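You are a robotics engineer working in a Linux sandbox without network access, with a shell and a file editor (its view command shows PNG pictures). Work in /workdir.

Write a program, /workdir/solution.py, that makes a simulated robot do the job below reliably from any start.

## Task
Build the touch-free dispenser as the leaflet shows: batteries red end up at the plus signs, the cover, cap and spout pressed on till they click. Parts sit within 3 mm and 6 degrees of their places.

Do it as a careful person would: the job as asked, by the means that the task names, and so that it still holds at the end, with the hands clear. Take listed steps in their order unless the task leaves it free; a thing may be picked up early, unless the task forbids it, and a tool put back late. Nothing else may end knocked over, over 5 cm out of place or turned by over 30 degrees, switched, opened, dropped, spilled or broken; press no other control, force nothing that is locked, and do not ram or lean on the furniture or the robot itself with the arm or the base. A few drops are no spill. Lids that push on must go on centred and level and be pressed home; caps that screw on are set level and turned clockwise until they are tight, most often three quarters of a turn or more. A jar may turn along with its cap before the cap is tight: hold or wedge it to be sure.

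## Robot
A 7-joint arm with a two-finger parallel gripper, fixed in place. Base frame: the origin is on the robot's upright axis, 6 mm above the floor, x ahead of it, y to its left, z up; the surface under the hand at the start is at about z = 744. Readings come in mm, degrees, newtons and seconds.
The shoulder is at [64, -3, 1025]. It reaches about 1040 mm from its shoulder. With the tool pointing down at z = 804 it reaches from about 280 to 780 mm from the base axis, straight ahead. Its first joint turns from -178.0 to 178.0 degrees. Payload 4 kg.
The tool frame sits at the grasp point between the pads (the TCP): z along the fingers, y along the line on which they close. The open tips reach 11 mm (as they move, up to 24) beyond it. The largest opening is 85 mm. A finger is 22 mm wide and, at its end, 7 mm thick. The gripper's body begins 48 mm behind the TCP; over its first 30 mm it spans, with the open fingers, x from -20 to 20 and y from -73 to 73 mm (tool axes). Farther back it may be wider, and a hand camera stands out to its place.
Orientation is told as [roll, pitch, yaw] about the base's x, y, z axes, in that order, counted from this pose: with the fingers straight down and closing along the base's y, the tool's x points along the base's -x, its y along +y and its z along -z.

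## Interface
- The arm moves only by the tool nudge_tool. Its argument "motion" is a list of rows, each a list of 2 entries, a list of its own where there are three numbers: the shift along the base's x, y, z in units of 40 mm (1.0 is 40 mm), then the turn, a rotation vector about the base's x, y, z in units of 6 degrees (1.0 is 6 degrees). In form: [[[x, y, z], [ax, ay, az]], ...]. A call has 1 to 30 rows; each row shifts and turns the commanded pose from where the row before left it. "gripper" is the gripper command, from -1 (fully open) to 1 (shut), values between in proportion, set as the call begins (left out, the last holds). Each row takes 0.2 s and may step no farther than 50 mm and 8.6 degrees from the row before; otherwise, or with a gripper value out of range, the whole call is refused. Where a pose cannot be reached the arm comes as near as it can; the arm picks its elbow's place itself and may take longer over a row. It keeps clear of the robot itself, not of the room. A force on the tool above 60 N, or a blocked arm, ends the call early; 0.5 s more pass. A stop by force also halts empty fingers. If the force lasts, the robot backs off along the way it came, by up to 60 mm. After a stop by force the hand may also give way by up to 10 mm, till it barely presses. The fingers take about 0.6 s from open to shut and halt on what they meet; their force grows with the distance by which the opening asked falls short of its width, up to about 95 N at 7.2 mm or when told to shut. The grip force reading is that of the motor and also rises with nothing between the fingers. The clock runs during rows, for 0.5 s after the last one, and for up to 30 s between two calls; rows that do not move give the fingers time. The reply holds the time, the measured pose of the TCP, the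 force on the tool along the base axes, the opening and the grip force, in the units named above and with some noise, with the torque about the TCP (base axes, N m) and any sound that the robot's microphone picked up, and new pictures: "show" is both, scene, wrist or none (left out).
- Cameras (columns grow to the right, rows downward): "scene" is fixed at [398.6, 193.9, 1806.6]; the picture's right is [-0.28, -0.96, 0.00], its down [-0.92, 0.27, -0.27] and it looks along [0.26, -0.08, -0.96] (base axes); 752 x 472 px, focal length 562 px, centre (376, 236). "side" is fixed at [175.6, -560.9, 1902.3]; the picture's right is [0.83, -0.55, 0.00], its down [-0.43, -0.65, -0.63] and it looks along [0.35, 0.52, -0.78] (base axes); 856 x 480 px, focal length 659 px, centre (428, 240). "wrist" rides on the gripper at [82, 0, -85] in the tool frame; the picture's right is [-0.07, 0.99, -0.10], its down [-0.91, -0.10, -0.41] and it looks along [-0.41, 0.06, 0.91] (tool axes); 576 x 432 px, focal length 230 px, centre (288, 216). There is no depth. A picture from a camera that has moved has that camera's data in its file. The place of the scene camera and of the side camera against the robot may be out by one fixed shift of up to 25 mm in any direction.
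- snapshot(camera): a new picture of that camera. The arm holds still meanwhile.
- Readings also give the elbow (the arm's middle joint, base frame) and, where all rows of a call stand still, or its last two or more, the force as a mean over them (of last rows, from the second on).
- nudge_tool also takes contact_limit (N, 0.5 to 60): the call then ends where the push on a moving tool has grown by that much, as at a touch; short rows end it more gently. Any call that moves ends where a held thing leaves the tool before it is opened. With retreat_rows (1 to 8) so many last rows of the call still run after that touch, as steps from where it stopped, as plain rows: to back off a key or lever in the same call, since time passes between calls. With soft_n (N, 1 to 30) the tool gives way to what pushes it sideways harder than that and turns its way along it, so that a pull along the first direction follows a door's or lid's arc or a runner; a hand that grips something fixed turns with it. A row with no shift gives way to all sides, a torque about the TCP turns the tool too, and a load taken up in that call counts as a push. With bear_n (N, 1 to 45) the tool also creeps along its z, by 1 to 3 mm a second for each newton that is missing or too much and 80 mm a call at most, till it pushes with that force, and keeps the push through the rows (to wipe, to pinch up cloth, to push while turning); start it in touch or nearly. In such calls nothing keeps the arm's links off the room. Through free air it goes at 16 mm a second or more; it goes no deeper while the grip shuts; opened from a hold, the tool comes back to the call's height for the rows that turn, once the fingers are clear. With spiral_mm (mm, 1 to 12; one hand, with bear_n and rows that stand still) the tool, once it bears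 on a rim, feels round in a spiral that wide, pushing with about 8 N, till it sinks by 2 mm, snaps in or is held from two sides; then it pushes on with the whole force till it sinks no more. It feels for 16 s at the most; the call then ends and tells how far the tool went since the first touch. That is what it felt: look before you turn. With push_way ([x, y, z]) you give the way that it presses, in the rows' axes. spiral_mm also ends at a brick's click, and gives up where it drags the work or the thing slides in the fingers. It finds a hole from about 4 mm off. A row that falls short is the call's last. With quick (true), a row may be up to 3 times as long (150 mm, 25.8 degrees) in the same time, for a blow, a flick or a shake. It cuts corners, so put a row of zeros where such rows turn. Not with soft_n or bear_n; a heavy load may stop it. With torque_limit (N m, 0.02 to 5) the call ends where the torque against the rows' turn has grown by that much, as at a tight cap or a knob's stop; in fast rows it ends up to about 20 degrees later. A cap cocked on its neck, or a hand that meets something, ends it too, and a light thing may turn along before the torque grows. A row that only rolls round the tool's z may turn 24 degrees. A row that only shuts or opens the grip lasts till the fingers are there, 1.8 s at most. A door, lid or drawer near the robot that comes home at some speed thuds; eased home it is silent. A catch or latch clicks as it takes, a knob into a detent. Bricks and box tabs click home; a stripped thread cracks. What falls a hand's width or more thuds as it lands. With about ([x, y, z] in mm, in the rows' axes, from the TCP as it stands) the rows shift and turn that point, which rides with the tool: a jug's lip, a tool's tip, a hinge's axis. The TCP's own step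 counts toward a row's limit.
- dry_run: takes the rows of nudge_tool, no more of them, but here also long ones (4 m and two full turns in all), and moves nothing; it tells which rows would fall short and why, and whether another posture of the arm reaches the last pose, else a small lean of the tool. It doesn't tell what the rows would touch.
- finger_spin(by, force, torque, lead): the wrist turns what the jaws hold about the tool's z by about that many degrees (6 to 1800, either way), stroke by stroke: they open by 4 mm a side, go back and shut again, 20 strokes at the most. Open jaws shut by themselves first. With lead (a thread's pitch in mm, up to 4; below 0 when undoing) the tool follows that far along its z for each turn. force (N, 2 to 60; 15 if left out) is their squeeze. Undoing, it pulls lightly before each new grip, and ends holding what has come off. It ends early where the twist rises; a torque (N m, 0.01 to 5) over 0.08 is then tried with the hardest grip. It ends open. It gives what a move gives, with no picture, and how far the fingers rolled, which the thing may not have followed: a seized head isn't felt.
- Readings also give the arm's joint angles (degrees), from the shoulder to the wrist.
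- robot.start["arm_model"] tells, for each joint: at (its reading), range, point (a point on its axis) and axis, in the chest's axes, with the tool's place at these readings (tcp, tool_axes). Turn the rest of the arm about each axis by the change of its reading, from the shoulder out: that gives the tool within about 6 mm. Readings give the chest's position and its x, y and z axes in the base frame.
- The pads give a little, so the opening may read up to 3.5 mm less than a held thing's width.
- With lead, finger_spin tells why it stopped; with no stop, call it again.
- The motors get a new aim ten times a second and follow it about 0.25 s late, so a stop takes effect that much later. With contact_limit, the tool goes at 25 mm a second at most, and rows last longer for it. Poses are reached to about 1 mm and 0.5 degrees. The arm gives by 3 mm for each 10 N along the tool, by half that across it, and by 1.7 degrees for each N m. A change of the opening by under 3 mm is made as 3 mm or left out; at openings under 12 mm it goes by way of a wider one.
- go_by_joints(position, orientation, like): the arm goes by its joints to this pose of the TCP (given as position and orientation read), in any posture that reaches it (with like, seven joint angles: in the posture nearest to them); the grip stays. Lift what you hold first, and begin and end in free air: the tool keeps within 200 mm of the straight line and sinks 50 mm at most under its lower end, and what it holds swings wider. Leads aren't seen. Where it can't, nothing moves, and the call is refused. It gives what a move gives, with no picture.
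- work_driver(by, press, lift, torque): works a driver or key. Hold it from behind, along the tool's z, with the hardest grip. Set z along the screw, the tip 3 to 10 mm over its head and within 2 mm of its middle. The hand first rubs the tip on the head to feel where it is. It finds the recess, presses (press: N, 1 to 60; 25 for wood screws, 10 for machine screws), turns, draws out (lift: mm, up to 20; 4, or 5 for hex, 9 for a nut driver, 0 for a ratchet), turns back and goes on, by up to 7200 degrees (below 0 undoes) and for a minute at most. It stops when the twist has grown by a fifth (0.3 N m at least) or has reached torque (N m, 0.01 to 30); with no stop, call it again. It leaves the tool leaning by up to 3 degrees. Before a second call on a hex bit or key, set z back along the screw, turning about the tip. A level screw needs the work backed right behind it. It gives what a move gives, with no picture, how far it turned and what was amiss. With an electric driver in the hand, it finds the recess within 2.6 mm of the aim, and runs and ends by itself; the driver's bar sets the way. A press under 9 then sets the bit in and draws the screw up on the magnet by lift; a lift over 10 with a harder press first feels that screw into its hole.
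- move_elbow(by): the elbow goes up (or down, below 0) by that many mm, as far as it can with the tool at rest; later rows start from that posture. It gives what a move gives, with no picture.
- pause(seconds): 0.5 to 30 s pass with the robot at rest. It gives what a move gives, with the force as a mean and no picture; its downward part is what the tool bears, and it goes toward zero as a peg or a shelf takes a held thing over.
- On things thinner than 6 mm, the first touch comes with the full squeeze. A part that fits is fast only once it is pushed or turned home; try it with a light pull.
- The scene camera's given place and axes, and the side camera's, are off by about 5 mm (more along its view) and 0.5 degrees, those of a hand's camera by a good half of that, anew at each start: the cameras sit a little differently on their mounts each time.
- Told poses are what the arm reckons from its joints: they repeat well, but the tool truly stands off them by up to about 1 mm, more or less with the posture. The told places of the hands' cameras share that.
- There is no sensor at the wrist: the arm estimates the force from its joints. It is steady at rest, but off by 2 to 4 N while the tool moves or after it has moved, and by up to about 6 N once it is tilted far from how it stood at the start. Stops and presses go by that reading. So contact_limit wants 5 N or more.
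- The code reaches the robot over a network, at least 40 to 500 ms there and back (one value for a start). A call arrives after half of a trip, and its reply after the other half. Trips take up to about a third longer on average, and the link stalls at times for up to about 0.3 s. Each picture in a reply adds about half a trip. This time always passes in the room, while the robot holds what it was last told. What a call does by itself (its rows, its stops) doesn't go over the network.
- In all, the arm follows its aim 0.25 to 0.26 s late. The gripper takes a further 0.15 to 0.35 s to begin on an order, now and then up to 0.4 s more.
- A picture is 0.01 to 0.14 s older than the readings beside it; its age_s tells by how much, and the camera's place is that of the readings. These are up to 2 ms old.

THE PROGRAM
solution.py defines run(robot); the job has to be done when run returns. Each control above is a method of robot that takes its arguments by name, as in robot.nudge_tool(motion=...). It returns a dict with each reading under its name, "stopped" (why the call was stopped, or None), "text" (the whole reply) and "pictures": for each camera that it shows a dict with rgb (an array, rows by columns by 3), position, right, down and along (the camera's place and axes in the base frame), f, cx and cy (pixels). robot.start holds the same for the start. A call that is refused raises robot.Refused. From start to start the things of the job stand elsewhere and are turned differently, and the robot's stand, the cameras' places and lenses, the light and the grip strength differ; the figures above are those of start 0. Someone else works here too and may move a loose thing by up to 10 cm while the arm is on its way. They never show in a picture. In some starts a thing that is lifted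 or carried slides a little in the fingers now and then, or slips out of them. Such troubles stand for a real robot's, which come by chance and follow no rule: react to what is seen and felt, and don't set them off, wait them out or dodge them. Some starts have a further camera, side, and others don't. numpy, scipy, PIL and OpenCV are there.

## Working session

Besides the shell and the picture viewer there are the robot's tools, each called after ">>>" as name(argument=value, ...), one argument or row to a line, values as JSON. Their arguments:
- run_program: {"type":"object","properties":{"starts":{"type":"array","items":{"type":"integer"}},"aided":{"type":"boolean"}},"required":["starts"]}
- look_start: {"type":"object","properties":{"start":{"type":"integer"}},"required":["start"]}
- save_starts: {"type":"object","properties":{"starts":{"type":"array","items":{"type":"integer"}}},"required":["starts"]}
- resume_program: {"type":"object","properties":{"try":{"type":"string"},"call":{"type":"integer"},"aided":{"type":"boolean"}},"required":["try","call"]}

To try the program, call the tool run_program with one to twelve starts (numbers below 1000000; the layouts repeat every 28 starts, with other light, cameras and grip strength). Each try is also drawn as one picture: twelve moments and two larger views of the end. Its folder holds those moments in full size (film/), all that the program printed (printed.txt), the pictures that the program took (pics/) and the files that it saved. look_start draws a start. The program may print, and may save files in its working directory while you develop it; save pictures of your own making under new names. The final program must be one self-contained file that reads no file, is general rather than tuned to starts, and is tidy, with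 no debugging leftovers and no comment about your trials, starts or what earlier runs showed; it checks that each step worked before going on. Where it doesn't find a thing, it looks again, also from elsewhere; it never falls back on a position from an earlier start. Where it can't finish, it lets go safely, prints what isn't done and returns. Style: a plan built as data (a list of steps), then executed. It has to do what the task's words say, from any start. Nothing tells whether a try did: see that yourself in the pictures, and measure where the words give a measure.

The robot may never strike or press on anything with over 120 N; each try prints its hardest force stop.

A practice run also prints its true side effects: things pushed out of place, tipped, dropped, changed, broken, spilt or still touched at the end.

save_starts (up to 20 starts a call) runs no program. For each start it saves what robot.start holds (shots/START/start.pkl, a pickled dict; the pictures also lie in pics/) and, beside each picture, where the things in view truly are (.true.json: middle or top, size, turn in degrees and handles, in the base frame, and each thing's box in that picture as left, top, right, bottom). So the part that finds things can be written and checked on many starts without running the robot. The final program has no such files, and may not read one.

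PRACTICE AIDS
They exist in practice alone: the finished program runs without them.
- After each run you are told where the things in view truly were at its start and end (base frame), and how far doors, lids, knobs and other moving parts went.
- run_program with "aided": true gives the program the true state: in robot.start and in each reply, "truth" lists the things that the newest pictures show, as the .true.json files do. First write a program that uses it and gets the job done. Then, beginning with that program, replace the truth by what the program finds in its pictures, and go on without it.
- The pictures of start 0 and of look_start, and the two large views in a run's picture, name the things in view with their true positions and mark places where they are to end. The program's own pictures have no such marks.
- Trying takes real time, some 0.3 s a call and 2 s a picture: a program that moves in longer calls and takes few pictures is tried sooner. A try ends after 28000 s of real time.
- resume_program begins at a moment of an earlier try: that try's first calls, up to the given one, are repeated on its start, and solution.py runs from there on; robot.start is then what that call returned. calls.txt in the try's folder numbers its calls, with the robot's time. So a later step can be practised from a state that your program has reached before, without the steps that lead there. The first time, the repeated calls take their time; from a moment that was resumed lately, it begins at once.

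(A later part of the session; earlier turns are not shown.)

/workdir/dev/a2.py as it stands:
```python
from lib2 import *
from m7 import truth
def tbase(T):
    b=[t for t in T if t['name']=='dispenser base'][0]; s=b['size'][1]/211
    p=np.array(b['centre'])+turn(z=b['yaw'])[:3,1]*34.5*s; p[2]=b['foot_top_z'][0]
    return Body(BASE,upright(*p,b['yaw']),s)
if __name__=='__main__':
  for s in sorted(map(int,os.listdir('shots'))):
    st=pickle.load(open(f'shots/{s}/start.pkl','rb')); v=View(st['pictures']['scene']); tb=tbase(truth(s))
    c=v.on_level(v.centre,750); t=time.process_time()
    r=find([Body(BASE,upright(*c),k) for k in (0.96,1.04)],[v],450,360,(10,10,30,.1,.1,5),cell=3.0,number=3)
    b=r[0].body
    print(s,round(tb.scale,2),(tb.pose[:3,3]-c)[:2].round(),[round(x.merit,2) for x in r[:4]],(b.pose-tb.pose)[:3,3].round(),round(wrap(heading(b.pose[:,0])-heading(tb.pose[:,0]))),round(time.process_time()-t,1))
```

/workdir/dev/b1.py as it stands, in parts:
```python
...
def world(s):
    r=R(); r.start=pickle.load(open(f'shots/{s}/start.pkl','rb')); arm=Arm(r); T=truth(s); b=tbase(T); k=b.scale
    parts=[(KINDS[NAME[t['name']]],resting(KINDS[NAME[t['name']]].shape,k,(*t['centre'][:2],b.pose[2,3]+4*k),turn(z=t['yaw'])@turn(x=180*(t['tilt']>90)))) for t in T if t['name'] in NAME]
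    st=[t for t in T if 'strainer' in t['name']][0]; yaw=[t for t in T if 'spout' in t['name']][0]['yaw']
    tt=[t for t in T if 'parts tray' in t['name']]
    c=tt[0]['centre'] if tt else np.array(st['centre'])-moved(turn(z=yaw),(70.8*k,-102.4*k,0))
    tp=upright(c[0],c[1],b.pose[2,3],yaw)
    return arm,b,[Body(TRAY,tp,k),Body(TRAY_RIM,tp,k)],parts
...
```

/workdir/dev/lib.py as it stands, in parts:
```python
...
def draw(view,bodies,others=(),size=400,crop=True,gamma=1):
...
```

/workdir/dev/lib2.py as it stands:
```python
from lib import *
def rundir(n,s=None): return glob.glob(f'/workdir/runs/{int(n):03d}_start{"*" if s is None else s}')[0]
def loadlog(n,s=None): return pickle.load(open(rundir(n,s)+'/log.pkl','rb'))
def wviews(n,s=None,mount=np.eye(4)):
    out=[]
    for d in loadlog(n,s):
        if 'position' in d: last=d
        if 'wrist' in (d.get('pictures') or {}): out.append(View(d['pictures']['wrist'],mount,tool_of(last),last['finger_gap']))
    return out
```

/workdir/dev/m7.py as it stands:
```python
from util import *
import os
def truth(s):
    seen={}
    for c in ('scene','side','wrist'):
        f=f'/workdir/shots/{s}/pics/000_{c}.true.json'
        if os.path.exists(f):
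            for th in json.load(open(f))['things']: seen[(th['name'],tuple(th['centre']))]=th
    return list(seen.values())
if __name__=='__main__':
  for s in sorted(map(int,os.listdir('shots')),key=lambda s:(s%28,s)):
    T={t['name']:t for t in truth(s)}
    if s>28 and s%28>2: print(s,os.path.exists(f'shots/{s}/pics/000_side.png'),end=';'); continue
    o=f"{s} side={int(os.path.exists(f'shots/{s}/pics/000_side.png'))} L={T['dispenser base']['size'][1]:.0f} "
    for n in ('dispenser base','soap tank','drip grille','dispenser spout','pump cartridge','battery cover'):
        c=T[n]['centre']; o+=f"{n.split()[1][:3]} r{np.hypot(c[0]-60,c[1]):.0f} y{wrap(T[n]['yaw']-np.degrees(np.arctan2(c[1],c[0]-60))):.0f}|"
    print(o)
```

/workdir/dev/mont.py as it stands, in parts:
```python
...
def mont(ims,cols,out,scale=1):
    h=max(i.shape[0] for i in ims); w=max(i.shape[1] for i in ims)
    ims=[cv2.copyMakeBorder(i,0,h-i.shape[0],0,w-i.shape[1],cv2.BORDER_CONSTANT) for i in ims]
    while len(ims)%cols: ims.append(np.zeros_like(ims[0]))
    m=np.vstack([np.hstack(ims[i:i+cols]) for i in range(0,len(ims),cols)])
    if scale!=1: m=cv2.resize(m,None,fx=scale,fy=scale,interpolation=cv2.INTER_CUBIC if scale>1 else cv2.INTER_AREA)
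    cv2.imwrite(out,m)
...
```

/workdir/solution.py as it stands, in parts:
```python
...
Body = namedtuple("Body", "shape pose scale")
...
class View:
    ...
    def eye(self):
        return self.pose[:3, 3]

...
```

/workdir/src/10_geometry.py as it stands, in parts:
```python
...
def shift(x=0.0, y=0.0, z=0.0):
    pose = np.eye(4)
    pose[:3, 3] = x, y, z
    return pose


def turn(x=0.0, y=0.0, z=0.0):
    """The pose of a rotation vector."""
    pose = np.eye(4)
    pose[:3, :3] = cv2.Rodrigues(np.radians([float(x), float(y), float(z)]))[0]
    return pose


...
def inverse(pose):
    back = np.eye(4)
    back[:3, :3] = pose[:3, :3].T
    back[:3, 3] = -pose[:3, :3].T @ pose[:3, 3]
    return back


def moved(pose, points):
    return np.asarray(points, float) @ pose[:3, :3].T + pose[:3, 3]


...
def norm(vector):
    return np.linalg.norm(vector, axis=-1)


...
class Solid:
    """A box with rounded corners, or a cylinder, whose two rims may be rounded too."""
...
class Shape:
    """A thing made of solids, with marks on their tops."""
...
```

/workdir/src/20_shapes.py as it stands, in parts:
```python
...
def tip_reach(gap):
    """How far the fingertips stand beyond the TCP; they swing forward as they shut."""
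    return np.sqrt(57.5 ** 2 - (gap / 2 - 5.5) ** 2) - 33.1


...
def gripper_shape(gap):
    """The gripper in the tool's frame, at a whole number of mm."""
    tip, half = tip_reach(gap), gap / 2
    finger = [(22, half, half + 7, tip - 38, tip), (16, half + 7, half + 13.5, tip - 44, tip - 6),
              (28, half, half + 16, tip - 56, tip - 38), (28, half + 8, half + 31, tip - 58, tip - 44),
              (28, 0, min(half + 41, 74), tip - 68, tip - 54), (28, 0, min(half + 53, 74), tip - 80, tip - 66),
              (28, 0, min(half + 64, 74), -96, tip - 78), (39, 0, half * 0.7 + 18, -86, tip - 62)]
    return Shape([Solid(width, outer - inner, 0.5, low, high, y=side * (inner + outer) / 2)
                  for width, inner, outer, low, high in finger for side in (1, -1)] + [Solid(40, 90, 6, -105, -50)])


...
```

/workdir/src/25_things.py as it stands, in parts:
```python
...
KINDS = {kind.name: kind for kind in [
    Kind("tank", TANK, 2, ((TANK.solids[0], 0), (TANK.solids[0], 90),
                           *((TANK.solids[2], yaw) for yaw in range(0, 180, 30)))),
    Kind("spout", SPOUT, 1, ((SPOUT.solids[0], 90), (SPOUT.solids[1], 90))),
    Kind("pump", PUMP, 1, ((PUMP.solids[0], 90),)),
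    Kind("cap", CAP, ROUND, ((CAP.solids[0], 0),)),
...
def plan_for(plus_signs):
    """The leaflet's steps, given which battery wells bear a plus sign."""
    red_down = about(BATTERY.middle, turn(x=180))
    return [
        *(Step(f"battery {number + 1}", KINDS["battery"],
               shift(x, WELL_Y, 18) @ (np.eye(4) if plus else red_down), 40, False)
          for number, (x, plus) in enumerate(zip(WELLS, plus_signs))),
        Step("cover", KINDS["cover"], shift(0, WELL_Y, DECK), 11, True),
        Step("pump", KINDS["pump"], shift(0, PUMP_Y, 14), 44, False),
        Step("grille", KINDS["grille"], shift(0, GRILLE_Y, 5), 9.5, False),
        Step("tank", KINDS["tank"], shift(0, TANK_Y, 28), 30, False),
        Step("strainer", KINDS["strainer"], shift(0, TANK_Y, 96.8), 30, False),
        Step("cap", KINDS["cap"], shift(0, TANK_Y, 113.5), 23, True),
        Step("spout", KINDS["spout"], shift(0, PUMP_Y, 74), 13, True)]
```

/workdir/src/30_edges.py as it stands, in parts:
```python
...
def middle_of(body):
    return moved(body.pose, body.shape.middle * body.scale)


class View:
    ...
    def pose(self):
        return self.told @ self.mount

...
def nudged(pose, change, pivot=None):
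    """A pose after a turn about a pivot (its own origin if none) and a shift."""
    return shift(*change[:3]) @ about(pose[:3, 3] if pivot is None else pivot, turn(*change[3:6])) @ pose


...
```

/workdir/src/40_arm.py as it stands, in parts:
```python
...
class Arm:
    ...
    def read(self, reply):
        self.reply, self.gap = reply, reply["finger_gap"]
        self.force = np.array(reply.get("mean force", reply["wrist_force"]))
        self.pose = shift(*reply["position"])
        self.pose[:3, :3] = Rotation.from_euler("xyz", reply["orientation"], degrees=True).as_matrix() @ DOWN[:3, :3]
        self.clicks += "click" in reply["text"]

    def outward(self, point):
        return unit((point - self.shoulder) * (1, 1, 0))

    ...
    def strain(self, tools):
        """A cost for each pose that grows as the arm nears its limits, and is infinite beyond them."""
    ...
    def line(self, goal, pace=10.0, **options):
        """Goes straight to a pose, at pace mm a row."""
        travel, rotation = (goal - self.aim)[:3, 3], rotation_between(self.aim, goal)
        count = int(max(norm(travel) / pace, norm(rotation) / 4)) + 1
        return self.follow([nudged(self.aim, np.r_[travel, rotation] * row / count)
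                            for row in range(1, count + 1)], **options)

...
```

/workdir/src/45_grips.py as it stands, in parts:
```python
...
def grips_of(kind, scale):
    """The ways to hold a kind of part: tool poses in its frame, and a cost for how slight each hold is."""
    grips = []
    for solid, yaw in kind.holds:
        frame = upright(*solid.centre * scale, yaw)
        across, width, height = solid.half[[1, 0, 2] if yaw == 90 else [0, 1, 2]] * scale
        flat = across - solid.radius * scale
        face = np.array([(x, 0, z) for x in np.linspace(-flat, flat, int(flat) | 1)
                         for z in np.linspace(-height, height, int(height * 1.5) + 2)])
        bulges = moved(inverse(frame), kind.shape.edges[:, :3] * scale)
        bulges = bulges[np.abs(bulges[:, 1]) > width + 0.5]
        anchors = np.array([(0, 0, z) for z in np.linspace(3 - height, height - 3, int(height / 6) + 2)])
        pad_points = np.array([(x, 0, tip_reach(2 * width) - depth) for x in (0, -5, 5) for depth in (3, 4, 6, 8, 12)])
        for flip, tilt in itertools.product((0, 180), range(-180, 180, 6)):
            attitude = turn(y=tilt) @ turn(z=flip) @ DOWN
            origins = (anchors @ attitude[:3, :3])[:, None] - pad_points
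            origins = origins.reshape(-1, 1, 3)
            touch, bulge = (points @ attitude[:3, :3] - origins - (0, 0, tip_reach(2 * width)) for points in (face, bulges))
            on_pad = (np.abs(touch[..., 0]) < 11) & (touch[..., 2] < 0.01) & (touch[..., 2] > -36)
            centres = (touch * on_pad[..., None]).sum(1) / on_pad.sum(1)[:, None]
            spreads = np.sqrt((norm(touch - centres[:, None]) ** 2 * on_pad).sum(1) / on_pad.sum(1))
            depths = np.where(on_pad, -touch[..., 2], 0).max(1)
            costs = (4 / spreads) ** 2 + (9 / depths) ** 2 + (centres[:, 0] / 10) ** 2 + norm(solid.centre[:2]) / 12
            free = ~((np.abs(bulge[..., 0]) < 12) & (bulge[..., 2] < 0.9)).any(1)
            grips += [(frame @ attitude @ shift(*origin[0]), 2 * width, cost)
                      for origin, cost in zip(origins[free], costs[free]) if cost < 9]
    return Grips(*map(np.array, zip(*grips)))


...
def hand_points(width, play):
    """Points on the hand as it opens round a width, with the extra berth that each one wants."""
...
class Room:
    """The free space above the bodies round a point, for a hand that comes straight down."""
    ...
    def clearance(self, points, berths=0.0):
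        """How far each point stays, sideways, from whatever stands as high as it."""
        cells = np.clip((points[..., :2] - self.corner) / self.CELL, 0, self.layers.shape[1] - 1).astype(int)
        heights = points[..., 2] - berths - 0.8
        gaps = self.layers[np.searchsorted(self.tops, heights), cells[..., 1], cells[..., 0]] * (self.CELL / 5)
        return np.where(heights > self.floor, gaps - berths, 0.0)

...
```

```bash
cd /workdir && python - <<'E'
p='src/25_things.py'; s=open(p).read()
s=s.replace("PUMP_Y, 14), 44","PUMP_Y, 22), 36").replace("GRILLE_Y, 5), 9.5","GRILLE_Y, 7), 7.5").replace("TANK_Y, 28), 30","TANK_Y, 34), 24").replace("96.8), 30","102.8), 30").replace("113.5), 23","119.5), 23").replace("PUMP_Y, 74)","PUMP_Y, 82)")
open(p,'w').write(s)
p='src/20_shapes.py'; s=open(p).read()
a=s.index('    finger = ['); b=s.index('    return Shape([Solid(width, outer')
s=s[:a]+'''    swing = turn(x=41.2 - np.degrees(np.arcsin((half - 4.9) / 57.1)))
    knuckle, driver = np.array([half + 25.2, tip - 51]), moved(swing, (0, 31.5, -4.1))[1:] + (30.6, -83)
    finger = [(22, half, half + 7, tip - 38, tip), (16, half + 7, half + 13.5, tip - 44, tip - 6),
              (36, half, half + 14, tip - 56, tip - 39), (27, half + 8, half + 28, tip - 58, tip - 44.5),
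              (39, 0, half * 0.7 + 16, -86, tip - 54)]
    finger += [(27, 0, y + 7, z - 8, z + 4) for y, z in np.linspace(knuckle, driver, 5)]
'''+s[b:]
s=s.replace("Solid(40, 90, 6, -105, -50)","Solid(40, 80, 6, -105, -48)")
open(p,'w').write(s)
p='src/45_grips.py'; s=open(p).read()
s=s.replace('''        anchors = np.array([(0, 0, z) for z in np.linspace(3 - height, height - 3, int(height / 6) + 2)])
''','''        anchors = np.array([(8 * x, 0, z) for x in range(-int(flat / 11), int(flat / 11) + 1)
                            for z in np.linspace(3 - height, height - 3, int(height / 7) + 2)])
''')
s=s.replace("for depth in (3, 4, 6, 8, 12)","for depth in (3, 4, 5, 7, 11)")
s=s.replace('''            costs = (4 / spreads) ** 2 + (9 / depths) ** 2 + (centres[:, 0] / 10) ** 2 + norm(solid.centre[:2]) / 12
''','''            off_axis = norm(moved(frame @ attitude, centres + origins[:, 0] + (0, 0, tip_reach(2 * width)))[:, :2])
            costs = (4 / spreads) ** 2 + (9 / depths) ** 2 + (centres[:, 0] / 10) ** 2 + off_axis / 12
''')
open(p,'w').write(s)
E
cat > dev/a12.py <<'E'
from lib2 import *
m=nudged(np.eye(4),(-2.97,-1.02,2.76,.36,.11,-.35))
vs=wviews(7,0,m); print([round(v.gap) for v in vs])
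ims=[]; seen=set()
for v in vs:
    g=round(v.gap/15)
    if g in seen: continue
    seen.add(g); t=v.tool; v.tool=None
    ims.append(draw(v,[Body(gripper_shape(round(v.gap)),t,1.)],size=600,crop=False,gamma=.5)[300:])
mont(ims,2,'v/a12.png')
E
python dev/a12.py; export OMP_NUM_THREADS=1 OPENBLAS_NUM_THREADS=1; (python dev/b1.py $(seq 0 13) > v/o1.txt & python dev/b1.py $(seq 14 27) > v/o2.txt; wait); cat v/o1.txt v/o2.txt | sed 's/bat [^ ]* //g;s/pum [^ ]* //;s/tan [^ ]* //;s/cap [^ ]* //'
```

```text
[85, 29, 14, 14, 14, 38, 21, 21, 21, 47, 33, 33, 33, 72, 59, 59, 59, 73, 55, 55, 55, 45, 28, 28, 28, 58, 44, 44, 44, 37, 23, 23, 23]
0: cov 3.2/0/13 gri 3.3/6/7 str 6.2/0/7 spo 0.9/6/28 27s
1: cov 1.2/0/12 GRI X(0.0,0.5) str 6.3/0/7 spo 0.9/6/32 25s
2: cov 2.9/6/10 GRI X(inf,0.4) str 5.7/0/7 spo 1.8/12/35 21s
3: cov 1.5/0/10 GRI X(1.6,1.1) str 8.0/0/6 spo 2.1/12/34 20s
4: cov 3.8/6/8 GRI X(2.3,0.5) str 5.6/0/7 spo 2.3/18/31 19s
5: COV X(inf,0.4) GRI X(0.2,0.5) str 5.6/0/7 spo 0.9/6/35 11s
6: cov 2.7/12/8 gri 4.2/0/8 str 6.3/0/7 spo 1.4/12/36 13s
7: cov 1.7/0/11 GRI X(inf,0.3) str 6.2/0/7 spo 1.0/6/36 25s
8: COV X(inf,0.5) GRI X(inf,0.5) str 6.2/0/7 spo 3.9/24/27 25s
9: cov 3.8/0/11 gri 4.0/0/8 str 6.5/0/7 spo 1.0/6/36 22s
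10: cov 1.3/0/13 GRI X(0.2,0.8) str 6.2/0/7 spo 0.9/6/36 26s
11: COV X(inf,0.4) GRI X(inf,1.4) str 7.7/0/6 spo 1.1/6/34 19s
12: cov 1.4/0/13 gri 3.4/0/8 str 6.0/0/7 spo 1.0/6/33 25s
13: cov 1.6/0/10 gri 3.2/0/6 str 5.7/0/7 spo 0.6/0/35 11s
14: cov 3.0/12/10 gri 5.2/12/6 str 6.7/0/7 spo 1.5/12/36 24s
15: cov 2.0/0/13 gri 3.0/0/8 str 6.3/0/7 spo 0.9/6/36 26s
16: cov 3.2/6/11 GRI X(inf,0.5) str 6.5/0/7 spo 2.1/12/35 21s
17: cov 2.4/0/11 gri 3.7/0/6 str 6.4/0/7 spo 0.5/0/35 23s
18: cov 3.3/0/11 gri 5.2/12/5 str 5.7/0/7 spo 1.7/12/35 20s
19: cov 2.9/0/10 GRI X(0.0,1.3) str 7.5/0/6 spo 1.6/6/34 18s
20: cov 1.9/0/11 GRI X(0.9,0.5) str 6.7/0/7 spo 2.6/18/33 22s
21: cov 5.7/18/9 gri 6.0/12/6 str 6.8/6/6 spo 2.3/18/31 24s
22: cov 3.2/0/10 gri 4.5/12/5 str 8.0/0/6 spo 1.7/12/31 20s
23: cov 1.5/0/11 GRI X(1.9,1.4) str 6.4/0/7 SPO X(0.2,0.4) 23s
24: cov 3.0/0/10 gri 3.7/6/6 str 8.0/0/6 spo 1.0/6/31 20s
25: cov 1.8/0/10 GRI X(0.1,0.4) str 7.4/0/6 spo 0.9/6/35 19s
26: cov 3.3/0/10 GRI X(0.2,0.5) str 5.6/0/7 spo 1.4/6/35 21s
27: cov 2.2/0/10 GRI X(2.1,0.6) str 6.5/0/7 spo 2.2/12/36 12s
```

View /workdir/v/a12.png

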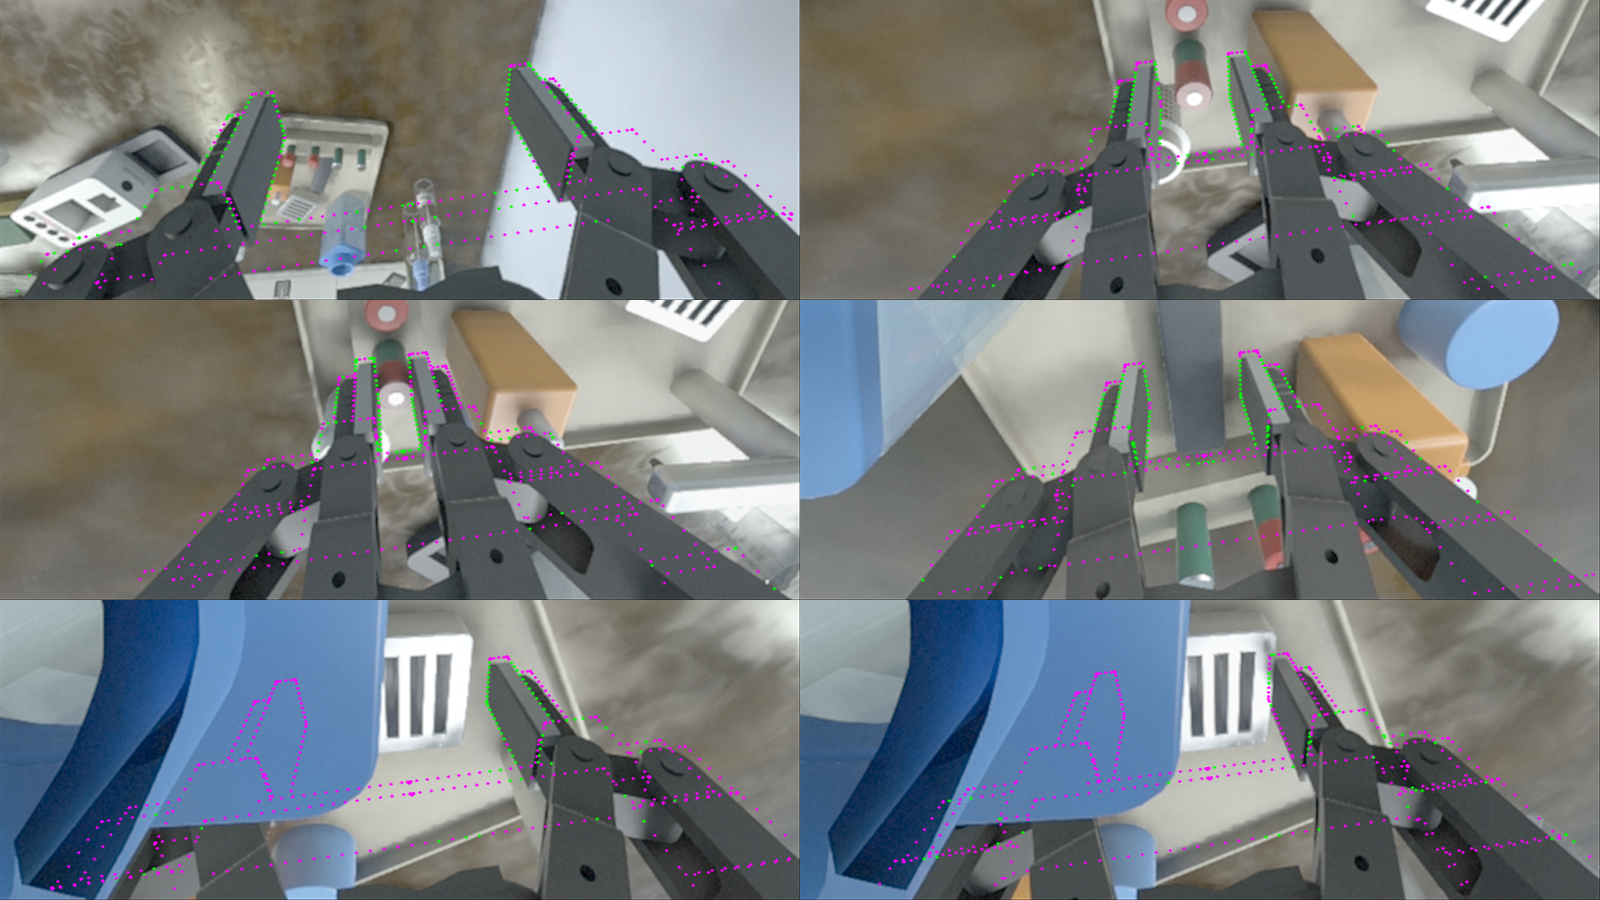

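```bash
cd /workdir && cat > dev/b2.py <<'E'
from b1 import *
ims=[]
for s in range(28):
    arm,b,tray,parts=world(s); k=b.scale; im=np.full((280,260,3),255,np.uint8); inv=inverse(tray[0].pose)
    P=lambda X:(moved(inv,X)[:,:2]*(1,-1)+(130,140)).astype(np.int32)
    for bd in tray+[p[1] for p in parts]:
        for so in bd.shape.solids:
            X=moved(bd.pose,so.corners*k); h=int(235-2*(X[:,2].max()-b.pose[2,3])); cv2.fillConvexPoly(im,cv2.convexHull(P(X)),(h,h,h))
    o=f'{s}: '
    for name,gone,w in (('cover',('battery',),22.9),('grille',('battery','cover','pump'),56),('grille',('battery','cover','pump'),52)):
        kd=KINDS[name]; body=[p[1] for p in parts if p[0] is kd][0]; G=grips_of(kd,k); sel=(abs(G.widths-w*k)<.1)&(G.costs<5)
        if w==56: cv2.line(im,*map(tuple,P(moved(body.pose,[(-28,0,0),(28,0,0)])).tolist()),(0,0,255),2)
        room=Room(middle_of(body),b.pose[2,3],tray+[p[1] for p in parts if p[0].name not in gone+(name,)])
        T=body.pose@G.poses[sel]; T=T[T[:,2,2]<-.8]; ok=np.isfinite(arm.strain(T)+arm.strain(shift(z=20)@T))
        pts,be=hand_points(w*k,6)
        g=room.clearance(pts@T[:,:3,:3].transpose(0,2,1)+T[:,None,:3,3]).min(1)
        o+=f'{name[0]}{w:.0f} {g[ok].max(initial=-1):.0f} ({g.max():.0f})  '
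    c=middle_of(body); cv2.arrowedLine(im,*map(tuple,P(np.array([c,c+arm.outward(c)*55])).tolist()),(0,160,0),2)
    cv2.putText(im,f'{s} r{norm((c-arm.shoulder)[:2]):.0f}',(20,270),0,.6,(255,0,0),2); ims.append(im); print(o,end='\n' if s%2 else ' | ')
mont(ims,7,'v/b2.png')
E
python dev/b2.py
```

```text
0: c23 10 (10)  g56 25 (25)  g52 3 (4)   | 1: c23 24 (24)  g56 3 (3)  g52 25 (25)  
2: c23 14 (14)  g56 -1 (25)  g52 0 (10)   | 3: c23 13 (13)  g56 1 (5)  g52 25 (25)  
4: c23 11 (11)  g56 0 (0)  g52 17 (22)   | 5: c23 0 (0)  g56 0 (0)  g52 25 (25)  
6: c23 12 (15)  g56 25 (25)  g52 0 (0)   | 7: c23 25 (25)  g56 -1 (25)  g52 0 (6)  
8: c23 5 (5)  g56 5 (24)  g52 0 (1)   | 9: c23 11 (11)  g56 15 (15)  g52 1 (1)  
10: c23 21 (21)  g56 0 (0)  g52 25 (25)   | 11: c23 0 (0)  g56 0 (0)  g52 -1 (18)  
12: c23 22 (22)  g56 24 (24)  g52 5 (5)   | 13: c23 25 (25)  g56 22 (22)  g52 0 (0)  
14: c23 25 (25)  g56 25 (25)  g52 0 (0)   | 15: c23 12 (12)  g56 22 (22)  g52 0 (0)  
16: c23 16 (16)  g56 -1 (25)  g52 0 (5)   | 17: c23 17 (17)  g56 13 (13)  g52 0 (0)  
18: c23 8 (8)  g56 25 (25)  g52 4 (6)   | 19: c23 11 (11)  g56 4 (4)  g52 24 (24)  
20: c23 17 (18)  g56 0 (0)  g52 25 (25)   | 21: c23 25 (25)  g56 25 (25)  g52 25 (25)  
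22: c23 11 (11)  g56 22 (22)  g52 1 (1)   | 23: c23 25 (25)  g56 3 (7)  g52 11 (14)  
24: c23 10 (13)  g56 25 (25)  g52 1 (6)   | 25: c23 24 (24)  g56 0 (0)  g52 25 (25)  
26: c23 7 (7)  g56 0 (0)  g52 25 (25)   | 27: c23 20 (24)  g56 0 (0)  g52 25 (25)  
```

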